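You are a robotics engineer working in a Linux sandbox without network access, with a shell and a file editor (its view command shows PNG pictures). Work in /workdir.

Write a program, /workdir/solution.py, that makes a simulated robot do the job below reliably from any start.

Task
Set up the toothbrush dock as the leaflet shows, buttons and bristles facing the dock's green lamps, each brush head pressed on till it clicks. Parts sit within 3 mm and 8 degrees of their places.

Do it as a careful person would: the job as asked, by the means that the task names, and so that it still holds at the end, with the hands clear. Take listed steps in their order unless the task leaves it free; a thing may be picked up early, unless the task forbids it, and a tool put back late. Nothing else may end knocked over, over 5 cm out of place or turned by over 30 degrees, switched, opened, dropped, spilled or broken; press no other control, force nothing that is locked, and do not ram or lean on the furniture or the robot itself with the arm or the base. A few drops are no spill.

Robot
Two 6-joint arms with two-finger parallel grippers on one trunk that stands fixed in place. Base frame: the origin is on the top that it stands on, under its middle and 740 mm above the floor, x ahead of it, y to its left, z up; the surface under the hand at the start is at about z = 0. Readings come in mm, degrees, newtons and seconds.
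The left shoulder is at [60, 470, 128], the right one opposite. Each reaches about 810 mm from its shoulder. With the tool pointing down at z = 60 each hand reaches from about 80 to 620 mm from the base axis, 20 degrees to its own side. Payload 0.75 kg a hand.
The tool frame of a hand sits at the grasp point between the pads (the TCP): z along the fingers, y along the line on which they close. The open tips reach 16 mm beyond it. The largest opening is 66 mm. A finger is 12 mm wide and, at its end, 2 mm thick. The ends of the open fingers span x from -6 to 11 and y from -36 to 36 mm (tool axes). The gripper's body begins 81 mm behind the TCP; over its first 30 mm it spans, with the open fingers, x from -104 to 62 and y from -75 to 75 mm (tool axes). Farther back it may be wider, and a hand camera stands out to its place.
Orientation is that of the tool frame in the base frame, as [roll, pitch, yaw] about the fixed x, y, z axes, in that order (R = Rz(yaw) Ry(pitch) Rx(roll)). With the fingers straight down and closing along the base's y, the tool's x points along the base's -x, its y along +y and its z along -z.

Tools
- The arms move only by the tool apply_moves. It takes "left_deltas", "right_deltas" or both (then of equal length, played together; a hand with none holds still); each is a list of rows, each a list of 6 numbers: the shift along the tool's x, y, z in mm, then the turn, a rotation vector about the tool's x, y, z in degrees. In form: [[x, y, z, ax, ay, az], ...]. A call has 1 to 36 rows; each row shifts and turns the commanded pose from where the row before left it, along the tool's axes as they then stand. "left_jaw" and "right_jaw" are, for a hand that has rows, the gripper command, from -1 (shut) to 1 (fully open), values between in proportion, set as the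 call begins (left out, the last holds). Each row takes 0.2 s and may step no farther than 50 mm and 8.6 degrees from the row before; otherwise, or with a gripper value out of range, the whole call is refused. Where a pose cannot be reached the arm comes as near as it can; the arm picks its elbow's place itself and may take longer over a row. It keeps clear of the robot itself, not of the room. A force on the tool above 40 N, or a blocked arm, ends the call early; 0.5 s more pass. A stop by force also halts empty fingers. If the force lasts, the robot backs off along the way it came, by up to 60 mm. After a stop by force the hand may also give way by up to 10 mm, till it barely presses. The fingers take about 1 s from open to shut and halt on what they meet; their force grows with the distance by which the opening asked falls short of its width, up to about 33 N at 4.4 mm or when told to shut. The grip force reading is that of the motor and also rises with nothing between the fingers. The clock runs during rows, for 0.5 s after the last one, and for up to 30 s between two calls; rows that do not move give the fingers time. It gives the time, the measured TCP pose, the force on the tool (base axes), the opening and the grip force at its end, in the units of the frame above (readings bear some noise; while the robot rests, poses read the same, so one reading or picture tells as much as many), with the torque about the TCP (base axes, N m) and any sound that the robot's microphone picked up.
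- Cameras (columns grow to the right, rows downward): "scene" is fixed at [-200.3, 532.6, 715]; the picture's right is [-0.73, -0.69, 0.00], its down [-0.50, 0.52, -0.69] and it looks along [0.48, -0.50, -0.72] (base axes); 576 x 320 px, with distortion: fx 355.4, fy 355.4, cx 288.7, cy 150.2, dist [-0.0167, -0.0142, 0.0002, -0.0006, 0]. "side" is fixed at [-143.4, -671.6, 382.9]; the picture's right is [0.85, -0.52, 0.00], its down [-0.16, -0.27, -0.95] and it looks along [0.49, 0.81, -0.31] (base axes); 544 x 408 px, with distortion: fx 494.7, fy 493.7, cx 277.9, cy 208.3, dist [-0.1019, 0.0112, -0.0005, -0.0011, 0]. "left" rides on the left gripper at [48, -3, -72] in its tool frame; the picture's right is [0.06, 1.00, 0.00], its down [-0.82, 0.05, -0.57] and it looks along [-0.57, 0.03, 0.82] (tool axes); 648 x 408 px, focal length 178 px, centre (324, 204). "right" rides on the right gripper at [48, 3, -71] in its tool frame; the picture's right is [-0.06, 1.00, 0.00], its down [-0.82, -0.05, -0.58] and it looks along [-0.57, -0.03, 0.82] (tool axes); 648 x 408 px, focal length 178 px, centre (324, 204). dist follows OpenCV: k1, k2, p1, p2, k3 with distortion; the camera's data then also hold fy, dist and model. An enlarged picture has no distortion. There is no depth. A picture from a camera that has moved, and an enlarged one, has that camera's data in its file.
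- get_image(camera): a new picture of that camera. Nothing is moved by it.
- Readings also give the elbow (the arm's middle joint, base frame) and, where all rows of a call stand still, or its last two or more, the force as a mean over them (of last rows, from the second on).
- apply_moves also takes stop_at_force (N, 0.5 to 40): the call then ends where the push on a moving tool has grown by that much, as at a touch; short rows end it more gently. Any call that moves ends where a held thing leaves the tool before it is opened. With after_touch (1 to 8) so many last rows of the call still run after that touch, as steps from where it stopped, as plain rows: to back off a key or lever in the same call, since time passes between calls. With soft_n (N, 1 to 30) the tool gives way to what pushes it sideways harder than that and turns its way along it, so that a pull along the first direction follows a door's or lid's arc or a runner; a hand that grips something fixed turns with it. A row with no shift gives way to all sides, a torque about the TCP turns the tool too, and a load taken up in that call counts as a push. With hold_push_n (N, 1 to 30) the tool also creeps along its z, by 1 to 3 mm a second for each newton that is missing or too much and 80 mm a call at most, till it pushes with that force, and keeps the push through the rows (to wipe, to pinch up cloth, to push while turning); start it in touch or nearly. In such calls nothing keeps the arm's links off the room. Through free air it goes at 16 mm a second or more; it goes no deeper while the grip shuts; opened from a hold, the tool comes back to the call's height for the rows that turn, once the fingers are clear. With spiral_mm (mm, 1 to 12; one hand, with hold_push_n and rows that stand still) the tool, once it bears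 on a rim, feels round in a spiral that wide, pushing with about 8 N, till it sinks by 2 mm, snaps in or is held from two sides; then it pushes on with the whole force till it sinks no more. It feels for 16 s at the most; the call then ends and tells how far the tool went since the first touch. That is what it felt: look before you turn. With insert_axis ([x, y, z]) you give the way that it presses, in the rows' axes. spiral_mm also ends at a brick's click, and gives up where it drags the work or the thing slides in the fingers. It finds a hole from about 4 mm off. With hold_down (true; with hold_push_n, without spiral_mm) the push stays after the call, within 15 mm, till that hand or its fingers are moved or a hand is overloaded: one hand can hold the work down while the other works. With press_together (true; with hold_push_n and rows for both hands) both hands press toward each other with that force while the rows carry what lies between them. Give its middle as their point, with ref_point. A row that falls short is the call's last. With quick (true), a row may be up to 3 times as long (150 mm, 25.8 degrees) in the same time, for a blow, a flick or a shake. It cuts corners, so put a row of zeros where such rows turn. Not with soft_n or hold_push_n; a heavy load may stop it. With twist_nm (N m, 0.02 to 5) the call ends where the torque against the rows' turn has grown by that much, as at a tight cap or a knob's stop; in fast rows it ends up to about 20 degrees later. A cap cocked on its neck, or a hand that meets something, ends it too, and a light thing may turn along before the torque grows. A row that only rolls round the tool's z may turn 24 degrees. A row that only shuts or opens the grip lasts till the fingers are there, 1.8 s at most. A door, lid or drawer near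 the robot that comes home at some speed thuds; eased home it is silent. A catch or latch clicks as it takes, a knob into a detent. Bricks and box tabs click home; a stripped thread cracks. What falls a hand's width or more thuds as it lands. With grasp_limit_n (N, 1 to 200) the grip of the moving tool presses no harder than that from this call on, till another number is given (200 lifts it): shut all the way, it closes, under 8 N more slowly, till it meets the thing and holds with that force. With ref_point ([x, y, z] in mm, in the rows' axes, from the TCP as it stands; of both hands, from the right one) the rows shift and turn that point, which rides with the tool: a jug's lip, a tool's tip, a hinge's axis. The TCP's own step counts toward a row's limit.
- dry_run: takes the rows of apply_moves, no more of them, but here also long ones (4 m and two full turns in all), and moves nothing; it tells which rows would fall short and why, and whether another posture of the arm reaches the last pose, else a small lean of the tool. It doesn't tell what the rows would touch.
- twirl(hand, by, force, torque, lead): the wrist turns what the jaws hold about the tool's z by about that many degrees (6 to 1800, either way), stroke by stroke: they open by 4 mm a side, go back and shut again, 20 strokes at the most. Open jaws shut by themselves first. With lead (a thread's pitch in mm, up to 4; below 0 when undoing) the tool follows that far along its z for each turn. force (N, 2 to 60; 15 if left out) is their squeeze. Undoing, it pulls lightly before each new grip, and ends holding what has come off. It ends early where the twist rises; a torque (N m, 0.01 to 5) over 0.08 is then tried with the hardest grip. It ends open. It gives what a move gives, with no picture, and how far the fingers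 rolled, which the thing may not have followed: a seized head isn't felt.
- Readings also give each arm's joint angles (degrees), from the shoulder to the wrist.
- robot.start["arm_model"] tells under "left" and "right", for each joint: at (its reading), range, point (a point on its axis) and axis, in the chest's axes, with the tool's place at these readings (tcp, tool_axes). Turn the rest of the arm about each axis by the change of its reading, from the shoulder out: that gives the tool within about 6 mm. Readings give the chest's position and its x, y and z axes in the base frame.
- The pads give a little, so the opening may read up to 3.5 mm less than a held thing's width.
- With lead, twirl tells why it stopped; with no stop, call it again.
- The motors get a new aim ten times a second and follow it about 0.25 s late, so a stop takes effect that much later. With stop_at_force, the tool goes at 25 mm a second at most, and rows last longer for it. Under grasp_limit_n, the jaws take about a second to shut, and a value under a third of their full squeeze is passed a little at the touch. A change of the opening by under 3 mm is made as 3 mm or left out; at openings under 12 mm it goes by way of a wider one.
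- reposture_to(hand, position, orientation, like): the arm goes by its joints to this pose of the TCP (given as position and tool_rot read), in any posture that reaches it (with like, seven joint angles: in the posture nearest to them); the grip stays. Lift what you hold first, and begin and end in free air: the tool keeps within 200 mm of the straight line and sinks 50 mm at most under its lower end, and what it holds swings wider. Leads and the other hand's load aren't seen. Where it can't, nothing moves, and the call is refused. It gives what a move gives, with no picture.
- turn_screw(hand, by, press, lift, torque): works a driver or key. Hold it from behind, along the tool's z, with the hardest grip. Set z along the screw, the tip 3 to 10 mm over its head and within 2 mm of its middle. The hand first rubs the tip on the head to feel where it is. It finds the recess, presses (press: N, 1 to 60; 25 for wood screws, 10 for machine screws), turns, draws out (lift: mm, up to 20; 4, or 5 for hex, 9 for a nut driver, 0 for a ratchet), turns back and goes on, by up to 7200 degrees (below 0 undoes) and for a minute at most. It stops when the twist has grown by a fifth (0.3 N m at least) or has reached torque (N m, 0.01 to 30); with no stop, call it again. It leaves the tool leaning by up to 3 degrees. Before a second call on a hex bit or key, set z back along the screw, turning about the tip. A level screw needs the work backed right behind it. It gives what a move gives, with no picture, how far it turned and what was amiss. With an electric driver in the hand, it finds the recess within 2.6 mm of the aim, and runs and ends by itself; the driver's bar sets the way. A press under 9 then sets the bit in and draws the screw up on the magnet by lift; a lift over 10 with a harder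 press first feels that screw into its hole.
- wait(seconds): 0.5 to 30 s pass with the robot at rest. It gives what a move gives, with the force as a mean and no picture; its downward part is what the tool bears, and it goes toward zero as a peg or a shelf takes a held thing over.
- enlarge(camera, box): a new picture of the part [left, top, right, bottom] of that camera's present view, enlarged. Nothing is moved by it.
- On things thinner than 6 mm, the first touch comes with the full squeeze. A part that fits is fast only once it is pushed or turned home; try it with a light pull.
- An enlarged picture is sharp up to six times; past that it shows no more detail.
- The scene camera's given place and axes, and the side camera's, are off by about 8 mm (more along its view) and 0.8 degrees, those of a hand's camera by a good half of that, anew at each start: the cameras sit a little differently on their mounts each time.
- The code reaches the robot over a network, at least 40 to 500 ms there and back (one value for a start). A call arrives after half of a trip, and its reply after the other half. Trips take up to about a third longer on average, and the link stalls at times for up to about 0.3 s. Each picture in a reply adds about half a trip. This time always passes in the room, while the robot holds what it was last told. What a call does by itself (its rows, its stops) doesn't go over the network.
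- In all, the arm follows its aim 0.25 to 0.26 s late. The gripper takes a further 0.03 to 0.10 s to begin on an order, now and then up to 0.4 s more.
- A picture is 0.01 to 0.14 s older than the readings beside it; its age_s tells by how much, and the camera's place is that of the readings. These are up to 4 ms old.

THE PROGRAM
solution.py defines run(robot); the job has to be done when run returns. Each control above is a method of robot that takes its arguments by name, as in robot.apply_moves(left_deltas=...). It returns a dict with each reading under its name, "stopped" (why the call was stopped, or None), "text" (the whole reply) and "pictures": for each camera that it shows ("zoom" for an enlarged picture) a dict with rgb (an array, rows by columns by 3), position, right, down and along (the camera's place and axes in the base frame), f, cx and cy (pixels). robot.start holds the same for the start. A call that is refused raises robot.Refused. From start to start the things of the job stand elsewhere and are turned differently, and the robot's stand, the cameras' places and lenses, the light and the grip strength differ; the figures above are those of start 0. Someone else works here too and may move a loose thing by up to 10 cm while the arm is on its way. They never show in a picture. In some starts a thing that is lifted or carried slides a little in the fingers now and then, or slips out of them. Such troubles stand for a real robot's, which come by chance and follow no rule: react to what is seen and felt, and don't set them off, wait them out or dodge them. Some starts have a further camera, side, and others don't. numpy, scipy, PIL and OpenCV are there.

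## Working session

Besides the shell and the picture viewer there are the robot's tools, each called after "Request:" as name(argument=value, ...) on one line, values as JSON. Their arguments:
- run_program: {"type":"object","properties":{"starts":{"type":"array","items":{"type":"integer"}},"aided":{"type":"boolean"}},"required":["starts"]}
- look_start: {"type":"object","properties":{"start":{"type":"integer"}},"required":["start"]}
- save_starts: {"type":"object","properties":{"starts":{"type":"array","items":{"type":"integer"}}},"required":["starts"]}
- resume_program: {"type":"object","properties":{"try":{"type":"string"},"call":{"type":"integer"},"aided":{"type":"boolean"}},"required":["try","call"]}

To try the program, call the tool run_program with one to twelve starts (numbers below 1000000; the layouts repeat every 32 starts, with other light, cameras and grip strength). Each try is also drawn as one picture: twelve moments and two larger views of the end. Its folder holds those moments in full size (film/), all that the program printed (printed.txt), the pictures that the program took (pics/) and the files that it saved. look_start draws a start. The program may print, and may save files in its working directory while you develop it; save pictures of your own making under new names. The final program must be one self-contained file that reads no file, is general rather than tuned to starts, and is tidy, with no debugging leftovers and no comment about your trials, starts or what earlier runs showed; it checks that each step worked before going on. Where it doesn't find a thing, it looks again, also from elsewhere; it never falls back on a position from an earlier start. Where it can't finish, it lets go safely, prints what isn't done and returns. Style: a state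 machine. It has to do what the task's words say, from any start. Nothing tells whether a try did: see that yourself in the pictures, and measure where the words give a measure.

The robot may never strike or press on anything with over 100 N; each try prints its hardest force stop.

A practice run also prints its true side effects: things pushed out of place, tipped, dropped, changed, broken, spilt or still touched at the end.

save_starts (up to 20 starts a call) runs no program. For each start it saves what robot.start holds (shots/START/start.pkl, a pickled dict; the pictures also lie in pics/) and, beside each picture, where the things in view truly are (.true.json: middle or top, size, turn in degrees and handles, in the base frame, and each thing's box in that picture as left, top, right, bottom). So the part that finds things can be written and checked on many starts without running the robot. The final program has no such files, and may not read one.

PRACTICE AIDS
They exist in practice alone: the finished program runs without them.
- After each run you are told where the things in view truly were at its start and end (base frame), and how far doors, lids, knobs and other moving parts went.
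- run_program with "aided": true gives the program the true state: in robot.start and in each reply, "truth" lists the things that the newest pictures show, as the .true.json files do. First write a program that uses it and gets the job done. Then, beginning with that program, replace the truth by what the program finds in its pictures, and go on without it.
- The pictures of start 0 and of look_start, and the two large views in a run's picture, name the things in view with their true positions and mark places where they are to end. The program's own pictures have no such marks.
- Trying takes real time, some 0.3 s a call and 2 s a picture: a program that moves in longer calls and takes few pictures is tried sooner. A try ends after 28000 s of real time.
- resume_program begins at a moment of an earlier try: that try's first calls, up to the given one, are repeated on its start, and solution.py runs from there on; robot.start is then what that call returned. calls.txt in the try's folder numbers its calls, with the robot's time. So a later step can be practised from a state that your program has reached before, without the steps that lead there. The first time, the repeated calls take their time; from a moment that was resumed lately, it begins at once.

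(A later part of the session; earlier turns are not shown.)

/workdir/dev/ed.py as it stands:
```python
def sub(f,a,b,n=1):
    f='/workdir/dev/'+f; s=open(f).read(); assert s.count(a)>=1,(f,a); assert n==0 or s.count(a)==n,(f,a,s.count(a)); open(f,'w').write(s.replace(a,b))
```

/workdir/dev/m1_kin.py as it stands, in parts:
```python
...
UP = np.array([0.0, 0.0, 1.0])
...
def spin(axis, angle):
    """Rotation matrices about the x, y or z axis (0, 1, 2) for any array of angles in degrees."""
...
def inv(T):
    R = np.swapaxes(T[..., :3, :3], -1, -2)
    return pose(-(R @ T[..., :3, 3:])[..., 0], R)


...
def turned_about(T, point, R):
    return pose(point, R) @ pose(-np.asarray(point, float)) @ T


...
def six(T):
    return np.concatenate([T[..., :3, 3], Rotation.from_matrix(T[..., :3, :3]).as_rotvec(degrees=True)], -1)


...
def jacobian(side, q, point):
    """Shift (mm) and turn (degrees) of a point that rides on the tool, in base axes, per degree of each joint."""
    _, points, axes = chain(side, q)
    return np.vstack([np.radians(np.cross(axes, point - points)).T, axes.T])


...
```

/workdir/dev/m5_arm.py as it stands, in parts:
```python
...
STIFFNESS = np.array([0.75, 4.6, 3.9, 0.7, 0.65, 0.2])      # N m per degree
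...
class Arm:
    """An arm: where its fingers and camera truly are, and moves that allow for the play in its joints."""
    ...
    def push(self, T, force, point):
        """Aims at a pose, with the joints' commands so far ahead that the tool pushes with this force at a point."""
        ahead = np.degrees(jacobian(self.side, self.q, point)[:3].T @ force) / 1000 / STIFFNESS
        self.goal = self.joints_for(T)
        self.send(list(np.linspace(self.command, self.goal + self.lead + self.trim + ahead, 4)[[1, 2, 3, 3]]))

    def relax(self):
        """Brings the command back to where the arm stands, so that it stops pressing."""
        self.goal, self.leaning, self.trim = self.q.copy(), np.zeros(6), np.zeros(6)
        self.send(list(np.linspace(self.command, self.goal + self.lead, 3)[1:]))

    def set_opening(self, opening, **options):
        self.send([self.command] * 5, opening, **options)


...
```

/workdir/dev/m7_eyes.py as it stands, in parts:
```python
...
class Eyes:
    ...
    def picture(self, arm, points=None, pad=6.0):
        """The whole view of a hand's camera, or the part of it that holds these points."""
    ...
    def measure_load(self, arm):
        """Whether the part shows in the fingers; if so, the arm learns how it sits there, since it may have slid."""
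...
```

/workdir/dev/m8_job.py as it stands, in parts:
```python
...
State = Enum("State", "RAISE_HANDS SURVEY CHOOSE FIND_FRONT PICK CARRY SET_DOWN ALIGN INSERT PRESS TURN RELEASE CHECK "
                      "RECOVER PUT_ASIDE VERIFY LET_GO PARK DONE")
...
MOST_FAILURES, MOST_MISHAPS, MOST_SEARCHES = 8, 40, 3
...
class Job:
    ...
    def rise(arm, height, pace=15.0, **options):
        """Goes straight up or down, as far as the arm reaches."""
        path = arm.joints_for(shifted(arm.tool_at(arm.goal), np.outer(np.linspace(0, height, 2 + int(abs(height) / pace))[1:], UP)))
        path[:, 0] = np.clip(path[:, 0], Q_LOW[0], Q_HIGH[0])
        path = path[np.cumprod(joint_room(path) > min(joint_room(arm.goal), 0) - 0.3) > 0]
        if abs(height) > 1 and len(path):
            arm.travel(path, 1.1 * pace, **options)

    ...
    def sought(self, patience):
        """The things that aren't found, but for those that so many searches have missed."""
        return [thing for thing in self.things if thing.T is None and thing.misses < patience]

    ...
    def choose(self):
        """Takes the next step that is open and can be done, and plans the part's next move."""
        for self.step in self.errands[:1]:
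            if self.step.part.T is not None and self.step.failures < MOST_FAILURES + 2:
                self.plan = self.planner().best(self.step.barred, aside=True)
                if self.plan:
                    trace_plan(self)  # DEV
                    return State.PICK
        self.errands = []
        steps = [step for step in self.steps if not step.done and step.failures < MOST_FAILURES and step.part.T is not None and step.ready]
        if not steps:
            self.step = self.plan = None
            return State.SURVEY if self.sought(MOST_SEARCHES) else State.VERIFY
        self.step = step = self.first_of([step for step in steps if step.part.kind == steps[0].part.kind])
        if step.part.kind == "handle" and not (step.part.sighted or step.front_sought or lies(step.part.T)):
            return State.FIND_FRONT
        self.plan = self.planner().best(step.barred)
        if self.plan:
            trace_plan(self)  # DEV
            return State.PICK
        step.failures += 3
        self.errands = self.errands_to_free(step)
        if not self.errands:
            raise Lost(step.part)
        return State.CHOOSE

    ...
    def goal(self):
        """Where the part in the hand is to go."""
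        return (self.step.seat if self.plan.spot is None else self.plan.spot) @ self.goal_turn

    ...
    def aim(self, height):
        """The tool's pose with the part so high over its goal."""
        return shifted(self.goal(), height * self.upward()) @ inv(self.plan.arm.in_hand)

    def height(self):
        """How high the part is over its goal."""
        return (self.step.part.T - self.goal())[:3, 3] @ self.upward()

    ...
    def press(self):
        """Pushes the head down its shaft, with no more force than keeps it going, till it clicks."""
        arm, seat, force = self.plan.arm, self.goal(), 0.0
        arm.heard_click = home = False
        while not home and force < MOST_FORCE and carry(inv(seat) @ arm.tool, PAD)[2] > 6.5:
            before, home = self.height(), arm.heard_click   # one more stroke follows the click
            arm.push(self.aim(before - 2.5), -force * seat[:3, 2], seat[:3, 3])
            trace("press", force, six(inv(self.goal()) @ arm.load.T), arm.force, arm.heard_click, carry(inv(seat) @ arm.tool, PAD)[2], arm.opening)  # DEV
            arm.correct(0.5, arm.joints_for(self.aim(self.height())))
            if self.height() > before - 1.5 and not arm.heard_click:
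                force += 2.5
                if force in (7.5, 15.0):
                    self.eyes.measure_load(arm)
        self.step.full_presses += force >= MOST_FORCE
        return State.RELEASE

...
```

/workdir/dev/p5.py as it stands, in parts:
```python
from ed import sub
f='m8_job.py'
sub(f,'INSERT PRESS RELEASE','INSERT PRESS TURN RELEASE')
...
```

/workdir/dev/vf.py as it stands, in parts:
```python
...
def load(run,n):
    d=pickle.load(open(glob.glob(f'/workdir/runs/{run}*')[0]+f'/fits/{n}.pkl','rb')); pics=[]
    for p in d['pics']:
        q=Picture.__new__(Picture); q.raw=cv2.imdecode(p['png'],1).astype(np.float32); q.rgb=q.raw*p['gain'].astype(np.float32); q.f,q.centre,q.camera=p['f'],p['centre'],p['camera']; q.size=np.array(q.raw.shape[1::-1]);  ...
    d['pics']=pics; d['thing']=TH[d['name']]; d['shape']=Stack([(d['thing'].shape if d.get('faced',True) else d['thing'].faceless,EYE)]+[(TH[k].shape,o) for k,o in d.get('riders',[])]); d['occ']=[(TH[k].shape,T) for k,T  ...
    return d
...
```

```bash
cd /workdir/runs; n=$(grep -n 'press 15.0 \[ *5\.0' 041_start64/log.txt | head -1 | cut -d: -f1); [ -z "$n" ] && n=$(grep -n 'press 15.0 \[ *4\.9' 041_start64/log.txt | head -1 | cut -d: -f1); sed -n "$((n-22)),$((n+12))p" 041_start64/log.txt | grep -v move | tr -s ' ' | cut -c1-190
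```

```text
sed: invalid option -- '2'
Usage: sed [OPTION]... {script-only-if-no-other-script} [input-file]...

  -n, --quiet, --silent
                 suppress automatic printing of pattern space
      --debug
                 annotate program execution
  -e script, --expression=script
                 add the script to the commands to be executed
  -f script-file, --file=script-file
                 add the contents of script-file to the commands to be executed
  --follow-symlinks
                 follow symlinks when processing in place
  -i[SUFFIX], --in-place[=SUFFIX]
                 edit files in place (makes backup if SUFFIX supplied)
  -l N, --line-length=N
                 specify the desired line-wrap length for the 'l' command
  --posix
                 disable all GNU extensions.
  -E, -r, --regexp-extended
                 use extended regular expressions in the script
                 (for portability use POSIX -E).
  -s, --separate
                 consider files as separate rather than as a single,
                 continuous long stream.
      --sandbox
                 operate in sandbox mode (disable e/r/w commands).
  -u, --unbuffered
                 load minimal amounts of data from the input files and flush
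                 the output buffers more often
  -z, --null-data
                 separate lines by NUL characters
      --help     display this help and exit
      --version  output version information and exit

If no -e, --expression, -f, or --file option is given, then the first
non-option argument is taken as the sed script to interpret.  All
remaining arguments are names of input files; if no input files are
specified, then the standard input is read.

GNU sed home page: <https://www.gnu.org/software/sed/>.
General help using GNU software: <https://www.gnu.org/gethelp/>.
```

```bash
cd /workdir/runs; grep 'press \|STATE PRESS\|STATE RELEASE head\|STATE RELEASE brush\|judge.*head' 041_start64/log.txt | tr -s ' ' | cut -c1-150 | head -48
```

```text
[371 t536] STATE PRESS brush head 1 real 328 cpu 45
[372 t537] press 0.0 [ 0.08 -0.25 21.63 0.04 -0. 0.12] [2.6 4.7 1. ] False 40.79 13.6
[373 t538] press 2.5 [ 1.48 -0.65 18.61 -0.16 -0.34 -0.03] [ 1.1 1.9 -0.9] False 37.77 13.6
[374 t540] press 2.5 [ 1.25 -0.54 18.71 -0.07 -0.32 -0.08] [1.4 2.7 0.5] False 37.88 13.6
[375 t541] press 5.0 [ 1.35 -1.41 15.99 -0.08 -0.33 0.34] [-0.4 0.7 1.8] False 35.16 13.6
[376 t542] press 5.0 [ 0.01 -1. 15.23 0.02 0.1 0.27] [2.8 3.4 4.9] False 34.38 13.6
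[378 t544] press 7.5 [ 1.74 0.02 11.87 0.25 -0.37 0.02] [0.4 1.9 2.1] False 31.09 13.6
[379 t546] press 7.5 [ 1.8 0.01 9.66 0.18 -0.48 -0.02] [1.2 2.2 5.4] False 28.89 13.6
[380 t547] press 7.5 [-0.26 -0.41 8.48 -0.2 0.17 -0.03] [0.6 2.1 7.3] False 27.7 13.6
[381 t548] press 10.0 [ 0.32 -0.4 7.98 0.06 0.11 0.23] [0.6 1.2 8.5] False 27.2 13.6
[382 t550] press 12.5 [ 1.01 -0.4 7.27 0.12 -0.19 0.11] [ 0.1 1. 11. ] False 26.49 13.6
[384 t551] press 15.0 [ 5. -1.06 -0.09 -0.08 -1.19 0.28] [-0.4 -0.8 6.6] True 19.14 13.2
[384 t551] STATE RELEASE brush head 1 real 344 cpu 45
[389 t556] judge brush head 1 [-0.45 -0.31 0.71 -0.67 -0.88 -2.74] True 0.0
[418 t603] STATE PRESS brush head 2 real 380 cpu 49
[419 t604] press 0.0 [-0.41 0.46 17.68 0.42 -0.08 -0.02] [ 0.6 -0.5 1.4] False 36.55 13.2
[420 t606] press 0.0 [-0.24 0.12 17.37 0.29 -0.13 0.04] [-0.2 -0.3 0.1] False 36.23 13.2
[421 t607] press 2.5 [-1.06 -0.66 15.4 -0.17 0.29 0.01] [-1.2 1.4 2.7] False 34.26 13.2
[422 t608] press 2.5 [-0.86 -0.48 15.42 -0.08 0.25 0.01] [-0.5 -0.7 4.5] False 34.27 13.2
[423 t610] press 5.0 [-0.32 -0.45 11.38 -0.4 0.29 -0.02] [0.1 0.9 2.7] False 30.23 13.2
[424 t611] press 5.0 [-0.28 -0.49 8.87 -0.44 0.2 -0.06] [-0.4 -0.3 5.4] False 27.73 13.2
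[425 t612] press 5.0 [ 0.46 0.92 7.47 0.3 -0.13 0.32] [ 0.7 -1.3 9.9] False 26.34 13.2
[427 t614] press 7.5 [ 0.48 0.32 6.87 0.31 -0.12 0.06] [-0.1 0.3 11.6] False 25.74 13.2
[428 t616] press 10.0 [-0.62 -1.2 2.05 -0.64 0.21 0.03] [ 0.7 -0.1 7.4] False 20.9 13.2
[429 t617] press 10.0 [-1.24 -0.55 -1.33 -0.42 0.21 -0.15] [ 0.2 -3. 12.2] True 17.53 13.2
[429 t617] STATE RELEASE brush head 2 real 394 cpu 49
[434 t622] judge brush head 2 [-0.37 0.3 0.16 -0.45 0.07 -0.84] True 0.0
[457 t661] STATE PRESS brush head 3 real 424 cpu 53
[458 t662] press 0.0 [-0.05 0.54 17.8 0.2 0.11 0.27] [2.4 5. 2.2] False 35.7 13.6
[459 t663] press 0.0 [-0.19 0.54 17.31 0.25 0.2 0.27] [1.9 4.4 2.1] False 35.2 13.6
[460 t665] press 2.5 [ 0.32 0.32 16.43 0.27 0.21 -0.32] [1.7 4.4 4.6] False 34.32 13.4
[461 t666] press 5.0 [ 2.65 -0.96 16.28 -0.12 -0.28 -0.01] [-1. -3.1 -1. ] False 34.19 13.4
[463 t668] press 7.5 [ 1.92 -1.14 16.71 -0.22 -0.12 -0.26] [ 0. -0.8 1.7] False 34.58 13.4
[464 t669] press 10.0 [ 1.85 -1.09 16.01 -0.27 -0.21 -0.26] [ 0.6 -1.8 3. ] False 33.88 13.4
[465 t671] press 12.5 [ 2.14 -1.07 11.23 -0.27 -1.02 0.16] [0.5 0.7 4.4] False 29.11 13.4
[466 t672] press 12.5 [-0.07 0.4 7.92 -0.01 -0.13 0.15] [ 0.6 3.1 10.2] False 25.79 13.4
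[467 t673] press 12.5 [-0.02 0.36 7.52 0.04 0.17 0.29] [ 0.7 1.9 11.9] False 25.38 13.4
[469 t675] press 15.0 [ 0.55 0.33 7.32 -0. 0.16 -0.08] [-0.5 -1.2 9.5] False 25.18 13.4
[470 t676] press 17.5 [ 0.75 -0.14 1.42 -0.21 -0.64 -0.12] [-0.2 0.5 6.9] False 19.3 13.4
[471 t678] press 17.5 [ 0.08 0.18 -0.47 -0.11 -0.46 -0.11] [ 1.4 1.6 15.3] True 17.4 13.4
[471 t678] STATE RELEASE brush head 3 real 443 cpu 54
[476 t683] judge brush head 3 [-0.33 0.6 0.63 0.05 -0.2 -1.8 ] True 0.0
[480 t694] judge brush head 1 [-0.05 -1.22 0.75 -0.17 0.19 -3.94] True 0.0
[488 t701] judge brush head 3 [-0.6 -0.61 -0.12 -0. 0.23 0.29] True 0.0
[522 t741] judge brush head 1 [-0.22 -0.72 0.03 -0.13 0.2 -4.97] True 0.0
[526 t744] judge brush head 1 [-0.08 -0.75 0.21 -0.03 -0.12 -6.96] True 0.0
[534 t752] judge brush head 3 [-0.35 -0.58 -0.41 -0.09 0.2 0.49] True 0.0
```

```bash
cd /workdir/dev; grep -n 'STATE \(PRESS\|RELEASE\) .*head' ../runs/048_start184/log.txt | head; ls ../runs/048_start184/st | tr '\n' ' ' | cut -c1-900; sed -n 1,200p dev_trace.py | grep -n "_resume" -A22 | head -50
```

```text
704:[382 t610] STATE PRESS brush head 1 real 334 cpu 47
726:[392 t624] STATE RELEASE brush head 1 real 348 cpu 48
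775:[418 t665] STATE RELEASE brush head 2 real 367 cpu 50
837:[449 t716] STATE PRESS brush head 2 real 399 cpu 54
869:[464 t736] STATE RELEASE brush head 2 real 426 cpu 55
915:[487 t774] STATE PRESS brush head 3 real 450 cpu 58
937:[497 t788] STATE RELEASE brush head 3 real 469 cpu 59
0.pkl 112.pkl 116.pkl 119.pkl 124.pkl 126.pkl 135.pkl 136.pkl 148.pkl 15.pkl 152.pkl 155.pkl 160.pkl 162.pkl 170.pkl 171.pkl 186.pkl 190.pkl 193.pkl 198.pkl 200.pkl 211.pkl 212.pkl 218.pkl 222.pkl 225.pkl 230.pkl 246.pkl 247.pkl 253.pkl 256.pkl 257.pkl 271.pkl 272.pkl 279.pkl 283.pkl 286.pkl 288.pkl 298.pkl 299.pkl 306.pkl 310.pkl 313.pkl 315.pkl 329.pkl 330.pkl 340.pkl 341.pkl 348.pkl 352.pkl 355.pkl 357.pkl 366.pkl 368.pkl 380.pkl 382.pkl 392.pkl 395.pkl 397.pkl 408.pkl 409.pkl 418.pkl 421.pkl 422.pkl 434.pkl 435.pkl 447.pkl 449.pkl 464.pkl 467.pkl 469.pkl 477.pkl 478.pkl 485.pkl 487.pkl 497.pkl 500.pkl 502.pkl 514.pkl 77.pkl 89.pkl 90.pkl 
42:def _resume(robot, path):
43-    job, state, _N['call'], _N['truth'] = _In(open(path, 'rb'), _Spy(robot)).load()
44-    for t in job.things:
45-        if not hasattr(t, 'fell_at'): t.fell_at = None
46-        if not hasattr(t, 'misses'): t.misses = 0
47-        if not hasattr(t, 'sighted'): t.sighted = False
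48-    if not hasattr(job, 'leaflet_guess'): job.leaflet_guess = None
49-    if not hasattr(job, 'errands'): job.errands = []
50-    _N['fit'] = 1000; job.run(state)
51-def trace_trouble(e):
52-    import traceback
53-    trace('INTERRUPTED', e) if isinstance(e, Interrupted) else trace('BUG', traceback.format_exc())
54-def trace_plan(job):
55-    p = job.plan; T = job.step.part.T @ p.tool
56-    trace('PLAN', job.step.part.name, p.arm.side, f'cost {p.cost:.1f} lean {180 - lean_of(T):.0f}', 'q', p.arm.joints_for(T).round(), 'spot', None if p.spot is None else six(p.spot).round())
57-def trace_survey(job):
58-    for t in job.things[1:]:
59-        if t.T is None: trace('  survey', t.name, None); continue
60-        c = carry(t.T, t.middle); tr = [x for x in _N['truth'].values() if all(w in x['name'] for w in t.name.split()[:2])]
61-        tr = min(tr, key=lambda x: np.linalg.norm(x['centre'] - c)) if tr else None
62-        trace('  survey', t.name, t.T[:3, 3].round(1), round(yaw_of(t.T), 1), round(lean_of(t.T), 1), *(('off', (c - tr['centre'])[:2].round(1), round(wrap(yaw_of(t.T) - tr['yaw']), 1)) if tr else ()))
63-    for a in job.arms: trace('  errors', a.errors)
64-    for arm, q, seen, w, mark in job.eyes.calibration.sightings: trace('  resid', arm.side[0], mark, q.round(), six(inv(job.eyes.calibration.marks[mark]) @ arm.camera_at(q) @ seen))
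```

```bash
cd /workdir/dev; cat > x9.py <<'E'
def _release(self):
    arm = self.plan.arm
    seat = self.goal()
    def look(tag):
        self.eyes.measure_load(arm)
        self.eyes.picture(arm)
        tr = {t['name']: t['yaw'] for t in _N['truth'].values() if 'head' in t['name'] and t['centre'][2] > 150 or 'black' in t['name']}
        print(tag, tr, six(inv(seat) @ arm.load.T).round(1), arm.force)
    look('before')
    for turn in (5, 10):
        T = turned_about(self.aim(self.height() - 1), seat[:3, 3], spin(2, float(turn)))
        arm.push(T, -12 * UP, seat[:3, 3])
        look(turn)
    arm.relax(); arm.load = None; arm.set_opening(self.plan.opening); self.rise(arm, 88, 12.0)
    return State.DONE
Job.release = _release
E
python3 build.py x9.py 048_start184@392
```

```text
2601 lines
```

Request:
resume_program(try="048_start184", call=392, aided=true)

```text
start 184: the program ran to its end; ended at 635 s after 11 calls; force stops 0; side effects: none; picture: runs/051_start184/film.png
truly, at the start (base frame, mm): toothbrush dock middle [299.0, 146.0, 21.0], turned -125.0 degrees; drip tray middle [245.0, 376.0, 8.0], turned -44.0 degrees; pink toothbrush handle middle [475.0, 303.0, 93.0], turned -62.0 degrees; yellow name ring middle [389.0, -64.0, 5.0], turned 141.0 degrees; black toothbrush handle middle [444.0, 429.0, 93.0], turned -98.0 degrees; green name ring middle [187.0, -256.0, 5.0], turned -73.0 degrees; teal toothbrush handle middle [459.0, 366.0, 93.0], turned -68.0 degrees; orange name ring middle [498.0, -271.0, 5.0], turned -154.0 degrees; brush head middle [279.0, -112.0, 50.0], turned -69.0 degrees; brush head middle [299.0, -163.0, 50.0], turned -69.0 degrees; brush head middle [319.0, -214.0, 50.0], turned -69.0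 degrees; peg board middle [301.0, -162.0, 14.0], turned -69.0 degrees; handle block middle [459.0, 366.0, 12.0], turned -76.0 degrees; leaflet middle [655.0, 156.0, 133.0], turned -83.0 degrees
truly, at the end (base frame, mm): toothbrush dock middle [299.0, 146.0, 21.0], turned -125.0 degrees; drip tray middle [304.0, 144.0, 32.0], turned -125.0 degrees; pink toothbrush handle middle [338.0, 191.0, 116.0], turned -124.0 degrees; yellow name ring middle [338.0, 192.0, 173.0], turned 28.0 degrees; black toothbrush handle middle [303.0, 143.0, 116.0], turned -120.0 degrees; green name ring middle [303.0, 143.0, 173.0], turned -62.0 degrees; teal toothbrush handle middle [269.0, 94.0, 116.0], turned -125.0 degrees; orange name ring middle [269.0, 94.0, 173.0], turned 150.0 degrees; brush head middle [279.0, -108.0, 50.0], turned -68.0 degrees; brush head middle [302.0, 144.0, 215.0], turned -118.0 degrees; brush head middle [318.0, -211.0, 50.0], turned -69.0 degrees; handle block middle [458.0, 366.0, 12.0], turned -76.0 degrees; leaflet middle [655.0, 156.0, 133.0], turned -83.0 degrees; peg board middle [300.0, -159.0, 14.0], turned -69.0 degrees
before {'black toothbrush handle': -124.0, 'brush head': -125.0} [ 0.8  0.7 -1.1  0.2  0.1 -0.2] [-0.2  0.3 16.2]
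5 {'black toothbrush handle': -124.0, 'brush head': -126.0} [ 0.4  0.5 -1.1  0.  -0.  -0.9] [-1.   0.1 18.7]
10 {'black toothbrush handle': -120.0, 'brush head': -119.0} [ 0.3  0.9 -1.   0.5  0.1  6.5] [ 0.6 -2.2 18.5]
Not in place: brush head 1, brush head 2, brush head 3
```

```bash
cd /workdir/dev; ls ../runs/041_start64/st | grep '^3[67]'; cat > x10.py <<'E'
def _check(self):
    arm = self.plan.arm
    print('\n'.join(_OUT))
    return State.DONE
Job.check = _check
_OUT = []
_push = Arm.push
def _p(self, T, force, point):
    J = jacobian(self.side, self.q, point)[:3]
    C = J @ np.diag(1 / STIFFNESS) @ J.T
    _push(self, T, force, point)
    _OUT.append(f"{-force[2]:.1f} {(self.load.T[:3, 3] - point).round(1)} {self.force} {self.opening} {self.heard_click} d {(C[:2, 2] / C[2, 2]).round(2)}")
Arm.push = _p
E
python3 build.py x10.py 041_start64@371
```

```text
369.pkl
371.pkl
2598 lines
```

Request:
resume_program(try="041_start64", call=371, aided=true)

```text
start 64: the program ran to its end; ended at 558 s after 17 calls; force stops 0; side effects: none; picture: runs/052_start64/film.png
truly, at the start (base frame, mm): toothbrush dock middle [295.0, 64.0, 21.0], turned -103.0 degrees; drip tray middle [89.0, 240.0, 8.0], turned 147.0 degrees; pink toothbrush handle middle [293.0, 256.0, 93.0], turned -81.0 degrees; yellow name ring middle [64.0, -146.0, 5.0], turned 52.0 degrees; black toothbrush handle middle [305.0, 385.0, 93.0], turned -117.0 degrees; green name ring middle [212.0, -292.0, 5.0], turned 86.0 degrees; teal toothbrush handle middle [299.0, 321.0, 93.0], turned -87.0 degrees; orange name ring middle [105.0, -26.0, 5.0], turned -150.0 degrees; brush head middle [309.0, -103.0, 50.0], turned -120.0 degrees; brush head middle [282.0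, -151.0, 50.0], turned -120.0 degrees; brush head middle [255.0, -199.0, 50.0], turned -120.0 degrees; handle block middle [299.0, 321.0, 12.0], turned -95.0 degrees; peg board middle [284.0, -152.0, 14.0], turned -120.0 degrees
truly, at the end (base frame, mm): toothbrush dock middle [295.0, 64.0, 21.0], turned -103.0 degrees; drip tray middle [301.0, 62.0, 32.0], turned -103.0 degrees; pink toothbrush handle middle [314.0, 121.0, 116.0], turned -102.0 degrees; yellow name ring middle [314.0, 122.0, 173.0], turned -32.0 degrees; black toothbrush handle middle [300.0, 63.0, 116.0], turned -101.0 degrees; green name ring middle [299.0, 62.0, 173.0], turned -179.0 degrees; teal toothbrush handle middle [287.0, 4.0, 116.0], turned -103.0 degrees; orange name ring middle [286.0, 4.0, 173.0], turned 147.0 degrees; brush head middle [309.0, -103.0, 50.0], turned -121.0 degrees; brush head middle [280.0, -151.0, 50.0], turned -121.0 degrees; brush head middle [298.0, 63.0, 215.0], turned -103.0 degrees; leaflet middle [530.0, -45.0, 133.0], turned -76.0 degrees; handle block middle [298.0, 321.0, 12.0], turned -95.0 degrees; peg board middle [282.0, -152.0, 14.0], turned -121.0 degrees
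0.0 [-0.1 -0.  21.9] [2.8 3.9 1.8] 13.6 False d [0.06 0.36]
2.5 [-1.1 -1.6 17.8] [ 0.2  0.5 -0.4] 13.6 False d [0.06 0.36]
2.5 [-1.  -1.1 18.1] [1.  2.  0.9] 13.6 False d [0.06 0.36]
5.0 [-1.5 -1.4 15.7] [-0.7 -1.1  2.2] 13.6 False d [0.06 0.36]
5.0 [-0.6  0.1 15.6] [2.9 2.2 5.6] 13.6 False d [0.07 0.35]
7.5 [-0.3 -1.5 11.8] [0.5 1.5 3. ] 13.6 False d [0.06 0.35]
7.5 [-0.6 -0.9  9. ] [0.9 1.9 5.6] 13.6 False d [0.07 0.35]
7.5 [-0.6 -1.   9. ] [2.  2.3 5.6] 13.6 False d [0.07 0.35]
10.0 [-0.2 -0.4  8.1] [0.6 0.5 8.4] 13.6 False d [0.07 0.35]
12.5 [-0.8 -1.2  7. ] [-0.9 -0.8  9.1] 13.6 False d [0.07 0.34]
15.0 [-1.4 -3.3  0.5] [0.6 1.  7.9] 13.6 True d [0.07 0.34]
15.0 [-0.9 -0.9 -0.9] [ 2.   3.  15.3] 13.6 True d [0.07 0.33]
Not in place: brush head 1, brush head 2, brush head 3
```

```bash
cd /workdir/dev; cat > /tmp/e.py <<'E'
from ed import sub
sub('m8_job.py','''                if force in (7.5, 15.0):
                    self.eyes.measure_load(arm)
''','''                if force > 5:   # it may slide or spin in the fingers
                    self.eyes.measure_load(arm)
''',1)
sub('m8_job.py','''        if not steps:
            self.step = self.plan = None
            return State.SURVEY if self.sought(MOST_SEARCHES) else State.VERIFY
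''','''        sought = self.sought(MOST_SEARCHES)
        if not steps or next(step for step in self.steps if step in steps or step.part in sought).part.kind != steps[0].part.kind:
            self.step = self.plan = None
            return State.SURVEY if sought else State.VERIFY
''',1)
E
PYTHONPATH=. python3 /tmp/e.py; python3 build.py
```

```text
2583 lines
```

Request:
run_program(starts=[192,193,200,202,203,204,206,207,208,209], aided=true)

```text
start 192: the program ran to its end; ended at 730 s after 460 calls; force stops 0; side effects: none; picture: runs/053_start192/film.png
truly, at the start (base frame, mm): toothbrush dock middle [295.0, 64.0, 21.0], turned -103.0 degrees; drip tray middle [89.0, 240.0, 8.0], turned 147.0 degrees; pink toothbrush handle middle [293.0, 256.0, 93.0], turned -81.0 degrees; yellow name ring middle [64.0, -146.0, 5.0], turned 52.0 degrees; black toothbrush handle middle [305.0, 385.0, 93.0], turned -117.0 degrees; green name ring middle [212.0, -292.0, 5.0], turned 86.0 degrees; teal toothbrush handle middle [299.0, 321.0, 93.0], turned -87.0 degrees; orange name ring middle [105.0, -26.0, 5.0], turned -150.0 degrees; brush head middle [309.0, -103.0, 50.0], turned -120.0 degrees; brush head middle [282.0, -151.0, 50.0], turned -120.0 degrees; brush head middle [255.0, -199.0, 50.0], turned -120.0 degrees; handle block middle [299.0, 321.0, 12.0], turned -95.0 degrees; peg board middle [284.0, -152.0, 14.0], turned -120.0 degrees
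truly, at the end (base frame, mm): toothbrush dock middle [295.0, 64.0, 21.0], turned -103.0 degrees; drip tray middle [301.0, 62.0, 32.0], turned -103.0 degrees; pink toothbrush handle middle [314.0, 121.0, 116.0], turned -103.0 degrees; yellow name ring middle [314.0, 121.0, 173.0], turned -53.0 degrees; black toothbrush handle middle [300.0, 63.0, 116.0], turned -102.0 degrees; green name ring middle [300.0, 62.0, 173.0], turned -37.0 degrees; teal toothbrush handle middle [287.0, 4.0, 116.0], turned -103.0 degrees; orange name ring middle [286.0, 4.0, 173.0], turned 148.0 degrees; brush head middle [312.0, 121.0, 215.0], turned -103.0 degrees; brush head middle [285.0, 5.0, 215.0], turned -103.0 degrees; brush head middle [298.0, 63.0, 215.0], turned -102.0 degrees; handle block middle [297.0, 321.0, 12.0], turned -95.0 degrees; peg board middle [281.0, -153.0, 14.0], turned -119.0 degrees
The dock is set up.

start 193: the program ran to its end; ended at 811 s after 541 calls; force stops 0; side effects: none; picture: runs/053_start193/film.png
truly, at the start (base frame, mm): toothbrush dock middle [246.0, 70.0, 21.0], turned 93.0 degrees; drip tray middle [56.0, 225.0, 8.0], turned 126.0 degrees; pink toothbrush handle middle [371.0, 323.0, 93.0], turned -91.0 degrees; yellow name ring middle [61.0, 54.0, 5.0], turned -63.0 degrees; black toothbrush handle middle [406.0, 449.0, 93.0], turned -127.0 degrees; green name ring middle [223.0, -79.0, 5.0], turned -164.0 degrees; teal toothbrush handle middle [389.0, 386.0, 93.0], turned -97.0 degrees; orange name ring middle [272.0, -251.0, 5.0], turned -157.0 degrees; brush head middle [277.0, -78.0, 50.0], turned -90.0 degrees; brush head middle [278.0, -133.0, 50.0], turned -90.0 degrees; brush head middle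 [278.0, -188.0, 50.0], turned -90.0 degrees; handle block middle [389.0, 386.0, 12.0], turned -105.0 degrees; peg board middle [279.0, -133.0, 14.0], turned -90.0 degrees; leaflet middle [503.0, 17.0, 133.0], turned -97.0 degrees
truly, at the end (base frame, mm): toothbrush dock middle [246.0, 69.0, 21.0], turned 93.0 degrees; drip tray middle [241.0, 68.0, 32.0], turned -87.0 degrees; pink toothbrush handle middle [244.0, 9.0, 116.0], turned 92.0 degrees; yellow name ring middle [244.0, 9.0, 173.0], turned 2.0 degrees; black toothbrush handle middle [241.0, 69.0, 116.0], turned 94.0 degrees; green name ring middle [241.0, 69.0, 173.0], turned -150.0 degrees; teal toothbrush handle middle [237.0, 129.0, 116.0], turned 93.0 degrees; orange name ring middle [237.0, 129.0, 173.0], turned -164.0 degrees; brush head middle [239.0, 129.0, 215.0], turned 92.0 degrees; brush head middle [246.0, 9.0, 215.0], turned 93.0 degrees; brush head middle [243.0, 69.0, 215.0], turned 93.0 degrees; handle block middle [387.0, 386.0, 12.0], turned -105.0 degrees; peg board middle [277.0, -140.0, 14.0], turned -91.0 degrees
The dock is set up.

start 200: the program ran to its end; ended at 790 s after 482 calls; force stops 0; side effects: none; picture: runs/053_start200/film.png
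truly, at the start (base frame, mm): toothbrush dock middle [234.0, 188.0, 21.0], turned -154.0 degrees; drip tray middle [198.0, 412.0, 8.0], turned 75.0 degrees; pink toothbrush handle middle [356.0, 360.0, 93.0], turned -85.0 degrees; yellow name ring middle [417.0, -68.0, 5.0], turned 10.0 degrees; black toothbrush handle middle [376.0, 488.0, 93.0], turned -121.0 degrees; green name ring middle [154.0, -14.0, 5.0], turned -56.0 degrees; teal toothbrush handle middle [366.0, 424.0, 93.0], turned -91.0 degrees; orange name ring middle [363.0, 58.0, 5.0], turned 23.0 degrees; brush head middle [296.0, -119.0, 50.0], turned -82.0 degrees; brush head middle [304.0, -174.0, 50.0], turned -82.0 degrees; brush head middle [312.0, -228.0, 50.0], turned -82.0 degrees; handle block middle [366.0, 424.0, 12.0], turned -99.0 degrees; leaflet middle [560.0, 135.0, 133.0], turned -88.0 degrees; peg board middle [306.0, -173.0, 14.0], turned -82.0 degrees
truly, at the end (base frame, mm): toothbrush dock middle [234.0, 188.0, 21.0], turned -154.0 degrees; drip tray middle [237.0, 184.0, 32.0], turned -154.0 degrees; pink toothbrush handle middle [291.0, 210.0, 116.0], turned -155.0 degrees; yellow name ring middle [291.0, 210.0, 173.0], turned -147.0 degrees; black toothbrush handle middle [237.0, 183.0, 116.0], turned -153.0 degrees; green name ring middle [237.0, 183.0, 173.0], turned -131.0 degrees; teal toothbrush handle middle [182.0, 157.0, 116.0], turned -154.0 degrees; orange name ring middle [182.0, 158.0, 173.0], turned 18.0 degrees; brush head middle [182.0, 159.0, 215.0], turned -152.0 degrees; brush head middle [290.0, 212.0, 215.0], turned -153.0 degrees; brush head middle [236.0, 185.0, 215.0], turned -154.0 degrees; handle block middle [364.0, 424.0, 12.0], turned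 -99.0 degrees; peg board middle [305.0, -176.0, 14.0], turned -81.0 degrees
The dock is set up.

start 202: the program ran to its end; ended at 839 s after 548 calls; force stops 0; side effects: none; picture: runs/053_start202/film.png
truly, at the start (base frame, mm): toothbrush dock middle [127.0, -212.0, 21.0], turned -83.0 degrees; drip tray middle [358.0, 85.0, 8.0], turned -121.0 degrees; pink toothbrush handle middle [411.0, 252.0, 93.0], turned -88.0 degrees; yellow name ring middle [217.0, -175.0, 5.0], turned -28.0 degrees; black toothbrush handle middle [439.0, 379.0, 93.0], turned -124.0 degrees; green name ring middle [216.0, -244.0, 5.0], turned -14.0 degrees; teal toothbrush handle middle [425.0, 316.0, 93.0], turned -94.0 degrees; orange name ring middle [296.0, -163.0, 5.0], turned 91.0 degrees; brush head middle [386.0, -68.0, 50.0], turned -87.0 degrees; brush head middle [389.0, -123.0, 50.0], turned -87.0 degrees; brush head middle [391.0, -178.0, 50.0], turned -87.0 degrees; peg board middle [391.0, -123.0, 14.0], turned -87.0 degrees; handle block middle [425.0, 316.0, 12.0], turned -102.0 degrees; leaflet middle [593.0, -34.0, 133.0], turned -93.0 degrees
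truly, at the end (base frame, mm): toothbrush dock middle [127.0, -212.0, 21.0], turned -83.0 degrees; drip tray middle [133.0, -210.0, 32.0], turned -83.0 degrees; pink toothbrush handle middle [125.0, -152.0, 116.0], turned -84.0 degrees; yellow name ring middle [125.0, -152.0, 173.0], turned -91.0 degrees; black toothbrush handle middle [132.0, -211.0, 116.0], turned -84.0 degrees; green name ring middle [132.0, -212.0, 173.0], turned -47.0 degrees; teal toothbrush handle middle [140.0, -271.0, 116.0], turned -82.0 degrees; orange name ring middle [140.0, -271.0, 173.0], turned 99.0 degrees; brush head middle [138.0, -271.0, 215.0], turned -82.0 degrees; brush head middle [123.0, -152.0, 215.0], turned -84.0 degrees; brush head middle [130.0, -212.0, 215.0], turned -83.0 degrees; handle block middle [425.0, 316.0, 12.0], turned -103.0 degrees
The dock is set up.

start 203: the program ran to its end; ended at 991 s after 507 calls; force stops 0; side effects: none; picture: runs/053_start203/film.png
truly, at the start (base frame, mm): toothbrush dock middle [354.0, 120.0, 21.0], turned 102.0 degrees; drip tray middle [226.0, 398.0, 8.0], turned -158.0 degrees; pink toothbrush handle middle [421.0, 346.0, 93.0], turned -91.0 degrees; yellow name ring middle [242.0, 46.0, 5.0], turned -36.0 degrees; black toothbrush handle middle [453.0, 472.0, 93.0], turned -127.0 degrees; green name ring middle [407.0, -262.0, 5.0], turned -85.0 degrees; teal toothbrush handle middle [437.0, 409.0, 93.0], turned -97.0 degrees; orange name ring middle [230.0, -96.0, 5.0], turned 0.0 degrees; brush head middle [373.0, -51.0, 50.0], turned -107.0 degrees; brush head middle [356.0, -104.0, 50.0], turned -107.0 degrees; brush head middle [340.0, -156.0, 50.0], turned -107.0 degrees;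 handle block middle [437.0, 409.0, 12.0], turned -105.0 degrees; peg board middle [358.0, -104.0, 14.0], turned -107.0 degrees; leaflet middle [592.0, 57.0, 133.0], turned -82.0 degrees
truly, at the end (base frame, mm): toothbrush dock middle [354.0, 120.0, 21.0], turned 102.0 degrees; drip tray middle [350.0, 119.0, 32.0], turned -78.0 degrees; pink toothbrush handle middle [361.0, 61.0, 116.0], turned 101.0 degrees; yellow name ring middle [361.0, 61.0, 173.0], turned 6.0 degrees; black toothbrush handle middle [349.0, 119.0, 116.0], turned 103.0 degrees; green name ring middle [349.0, 118.0, 173.0], turned -72.0 degrees; teal toothbrush handle middle [337.0, 178.0, 116.0], turned 102.0 degrees; orange name ring middle [337.0, 178.0, 173.0], turned -87.0 degrees; brush head middle [339.0, 179.0, 215.0], turned 103.0 degrees; brush head middle [363.0, 61.0, 215.0], turned 101.0 degrees; brush head middle [351.0, 119.0, 215.0], turned 103.0 degrees; handle block middle [435.0, 409.0, 12.0], turned -105.0 degrees
The dock is set up.

start 204: the program ran to its end; ended at 817 s after 552 calls; force stops 0; side effects: none; picture: runs/053_start204/film.png
truly, at the start (base frame, mm): toothbrush dock middle [139.0, -116.0, 21.0], turned -95.0 degrees; drip tray middle [74.0, 175.0, 8.0], turned 169.0 degrees; pink toothbrush handle middle [375.0, 89.0, 93.0], turned -68.0 degrees; yellow name ring middle [412.0, -16.0, 5.0], turned -175.0 degrees; black toothbrush handle middle [357.0, 218.0, 93.0], turned -104.0 degrees; green name ring middle [279.0, 89.0, 5.0], turned 65.0 degrees; teal toothbrush handle middle [366.0, 153.0, 93.0], turned -74.0 degrees; orange name ring middle [136.0, -275.0, 5.0], turned -174.0 degrees; brush head middle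 [242.0, -109.0, 50.0], turned -95.0 degrees; brush head middle [237.0, -164.0, 50.0], turned -95.0 degrees; brush head middle [231.0, -218.0, 50.0], turned -95.0 degrees; handle block middle [366.0, 153.0, 12.0], turned -82.0 degrees; peg board middle [239.0, -164.0, 14.0], turned -95.0 degrees; leaflet middle [547.0, 44.0, 133.0], turned -91.0 degrees
truly, at the end (base frame, mm): toothbrush dock middle [139.0, -116.0, 21.0], turned -95.0 degrees; drip tray middle [145.0, -117.0, 32.0], turned 85.0 degrees; pink toothbrush handle middle [150.0, -56.0, 116.0], turned -94.0 degrees; yellow name ring middle [150.0, -57.0, 173.0], turned -40.0 degrees; black toothbrush handle middle [144.0, -116.0, 116.0], turned -94.0 degrees; green name ring middle [144.0, -117.0, 173.0], turned 160.0 degrees; teal toothbrush handle middle [140.0, -176.0, 116.0], turned -95.0 degrees; orange name ring middle [140.0, -176.0, 173.0], turned -179.0 degrees; brush head middle [148.0, -56.0, 215.0], turned -95.0 degrees; brush head middle [138.0, -176.0, 215.0], turned -95.0 degrees; brush head middle [142.0, -116.0, 215.0], turned -94.0 degrees; peg board middle [236.0, -170.0, 14.0], turned -96.0 degrees; handle block middle [366.0, 154.0, 12.0], turned -82.0 degrees
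The dock is set up.

start 206: the program ran to its end; ended at 857 s after 491 calls; force stops 0; side effects: none; picture: runs/053_start206/film.png
truly, at the start (base frame, mm): toothbrush dock middle [173.0, 139.0, 21.0], turned 128.0 degrees; drip tray middle [226.0, 358.0, 8.0], turned -68.0 degrees; pink toothbrush handle middle [360.0, 290.0, 93.0], turned -100.0 degrees; yellow name ring middle [415.0, 125.0, 5.0], turned 113.0 degrees; black toothbrush handle middle [413.0, 409.0, 93.0], turned -136.0 degrees; green name ring middle [365.0, 50.0, 5.0], turned -96.0 degrees; teal toothbrush handle middle [386.0, 350.0, 93.0], turned -106.0 degrees; orange name ring middle [360.0, 2.0, 5.0], turned -59.0 degrees; brush head middle [249.0, -94.0, 50.0], turned -86.0 degrees; brush head middle [253.0, -149.0, 50.0], turned -86.0 degrees; brush head middle [257.0, -204.0, 50.0], turned -86.0 degrees; handle block middle [386.0, 350.0, 12.0], turned -114.0 degrees; peg board middle [255.0, -149.0, 14.0], turned -86.0 degrees; leaflet middle [590.0, 138.0, 133.0], turned -85.0 degrees
truly, at the end (base frame, mm): toothbrush dock middle [173.0, 139.0, 21.0], turned 128.0 degrees; drip tray middle [169.0, 136.0, 32.0], turned 128.0 degrees; pink toothbrush handle middle [206.0, 88.0, 116.0], turned 128.0 degrees; yellow name ring middle [206.0, 88.0, 173.0], turned 93.0 degrees; black toothbrush handle middle [169.0, 135.0, 116.0], turned 128.0 degrees; green name ring middle [170.0, 135.0, 173.0], turned -40.0 degrees; teal toothbrush handle middle [132.0, 183.0, 116.0], turned 128.0 degrees; orange name ring middle [132.0, 183.0, 173.0], turned 138.0 degrees; brush head middle [208.0, 90.0, 215.0], turned 128.0 degrees; brush head middle [133.0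, 184.0, 215.0], turned 127.0 degrees; brush head middle [171.0, 137.0, 215.0], turned 129.0 degrees; handle block middle [383.0, 351.0, 12.0], turned -114.0 degrees; peg board middle [253.0, -155.0, 14.0], turned -86.0 degrees
The dock is set up.

start 207: the program ran to its end; ended at 870 s after 541 calls; force stops 0; side effects: none; picture: runs/053_start207/film.png
truly, at the start (base frame, mm): toothbrush dock middle [186.0, 90.0, 21.0], turned 13.0 degrees; drip tray middle [396.0, 287.0, 8.0], turned 82.0 degrees; pink toothbrush handle middle [486.0, 104.0, 93.0], turned -86.0 degrees; yellow name ring middle [181.0, -218.0, 5.0], turned -108.0 degrees; black toothbrush handle middle [508.0, 232.0, 93.0], turned -122.0 degrees; green name ring middle [403.0, -230.0, 5.0], turned 81.0 degrees; teal toothbrush handle middle [497.0, 168.0, 93.0], turned -92.0 degrees; orange name ring middle [425.0, -6.0, 5.0], turned -107.0 degrees; brush head middle [287.0, -119.0, 50.0], turned -83.0 degrees; brush head middle [294.0, -174.0, 50.0], turned -83.0 degrees; brush head middle [302.0, -228.0, 50.0], turned -83.0 degrees; peg board middle [296.0, -173.0, 14.0], turned -83.0 degrees; handle block middle [497.0, 168.0, 12.0], turned -100.0 degrees; leaflet middle [672.0, -70.0, 133.0], turned -88.0 degrees
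truly, at the end (base frame, mm): toothbrush dock middle [186.0, 90.0, 21.0], turned 13.0 degrees; drip tray middle [186.0, 95.0, 32.0], turned 13.0 degrees; pink toothbrush handle middle [127.0, 82.0, 116.0], turned 11.0 degrees; yellow name ring middle [127.0, 82.0, 173.0], turned -105.0 degrees; black toothbrush handle middle [185.0, 95.0, 116.0], turned 15.0 degrees; green name ring middle [185.0, 95.0, 173.0], turned -154.0 degrees; teal toothbrush handle middle [244.0, 109.0, 116.0], turned 12.0 degrees; orange name ring middle [243.0, 109.0, 173.0], turned -84.0 degrees; brush head middle [127.0, 80.0, 215.0], turned 13.0 degrees; brush head middle [244.0, 107.0, 215.0], turned 13.0 degrees; brush head middle [186.0, 93.0, 215.0], turned 15.0 degrees; peg board middle [295.0, -180.0, 14.0], turned -82.0 degrees
The dock is set up.

start 208: the program ran to its end; ended at 2273 s after 1199 calls; force stops 0; side effects: none; picture: runs/053_start208/film.png
truly, at the start (base frame, mm): toothbrush dock middle [505.0, 56.0, 21.0], turned 90.0 degrees; drip tray middle [190.0, -148.0, 8.0], turned -19.0 degrees; pink toothbrush handle middle [329.0, 103.0, 93.0], turned -104.0 degrees; yellow name ring middle [304.0, -311.0, 5.0], turned 120.0 degrees; black toothbrush handle middle [391.0, 218.0, 93.0], turned -140.0 degrees; green name ring middle [337.0, -51.0, 5.0], turned 133.0 degrees; teal toothbrush handle middle [360.0, 160.0, 93.0], turned -110.0 degrees; orange name ring middle [206.0, -405.0, 5.0], turned 128.0 degrees; brush head middle [480.0, -181.0, 50.0], turned -70.0 degrees; brush head middle [499.0, -233.0, 50.0], turned -70.0 degrees; brush head middle [517.0, -285.0, 50.0], turned -70.0 degrees; handle block middle [360.0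, 160.0, 12.0], turned -118.0 degrees
truly, at the end (base frame, mm): toothbrush dock middle [505.0, 56.0, 21.0], turned 90.0 degrees; drip tray middle [499.0, 56.0, 32.0], turned -90.0 degrees; pink toothbrush handle middle [500.0, -4.0, 116.0], turned 90.0 degrees; yellow name ring middle [500.0, -3.0, 173.0], turned 0.0 degrees; black toothbrush handle middle [499.0, 56.0, 116.0], turned 90.0 degrees; green name ring middle [499.0, 56.0, 173.0], turned -155.0 degrees; teal toothbrush handle middle [499.0, 116.0, 116.0], turned 90.0 degrees; orange name ring middle [499.0, 117.0, 173.0], turned -33.0 degrees; brush head middle [501.0, 56.0, 215.0], turned 91.0 degrees; brush head middle [502.0, -3.0, 216.0], turned 116.0 degrees; brush head middle [501.0, 116.0, 215.0], turned 90.0 degrees; handle block middle [359.0, 161.0, 12.0], turned -118.0 degrees
Not in place: brush head 2

start 209: the program ran to its end; ended at 1055 s after 651 calls; force stops 0; side effects: none; picture: runs/053_start209/film.png
truly, at the start (base frame, mm): toothbrush dock middle [110.0, 126.0, 21.0], turned -178.0 degrees; drip tray middle [-102.0, 254.0, 8.0], turned -151.0 degrees; pink toothbrush handle middle [299.0, 283.0, 93.0], turned -41.0 degrees; yellow name ring middle [-37.0, -207.0, 5.0], turned -47.0 degrees; black toothbrush handle middle [225.0, 390.0, 93.0], turned -77.0 degrees; green name ring middle [69.0, -271.0, 5.0], turned -16.0 degrees; teal toothbrush handle middle [262.0, 337.0, 93.0], turned -47.0 degrees; orange name ring middle [185.0, -43.0, 5.0], turned -167.0 degrees; brush head middle [255.0, -134.0, 50.0], turned -97.0 degrees; brush head middle [249.0, -188.0, 50.0], turned -97.0 degrees; brush head middle [242.0, -243.0, 50.0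], turned -97.0 degrees; handle block middle [262.0, 337.0, 12.0], turned -55.0 degrees; peg board middle [250.0, -188.0, 14.0], turned -97.0 degrees
truly, at the end (base frame, mm): toothbrush dock middle [109.0, 126.0, 21.0], turned -178.0 degrees; drip tray middle [109.0, 120.0, 32.0], turned -179.0 degrees; pink toothbrush handle middle [169.0, 122.0, 116.0], turned -179.0 degrees; yellow name ring middle [169.0, 122.0, 173.0], turned -88.0 degrees; black toothbrush handle middle [110.0, 120.0, 116.0], turned -177.0 degrees; green name ring middle [110.0, 120.0, 173.0], turned -81.0 degrees; teal toothbrush handle middle [49.0, 119.0, 116.0], turned -178.0 degrees; orange name ring middle [49.0, 118.0, 173.0], turned -166.0 degrees; brush head middle [49.0, 121.0, 215.0], turned -180.0 degrees; brush head middle [169.0, 124.0, 215.0], turned -177.0 degrees; brush head middle [110.0, 122.0, 215.0], turned -178.0 degrees; handle block middle [261.0, 337.0, 12.0], turned -55.0 degrees; peg board middle [245.0, -195.0, 14.0], turned -97.0 degrees
The dock is set up.
```

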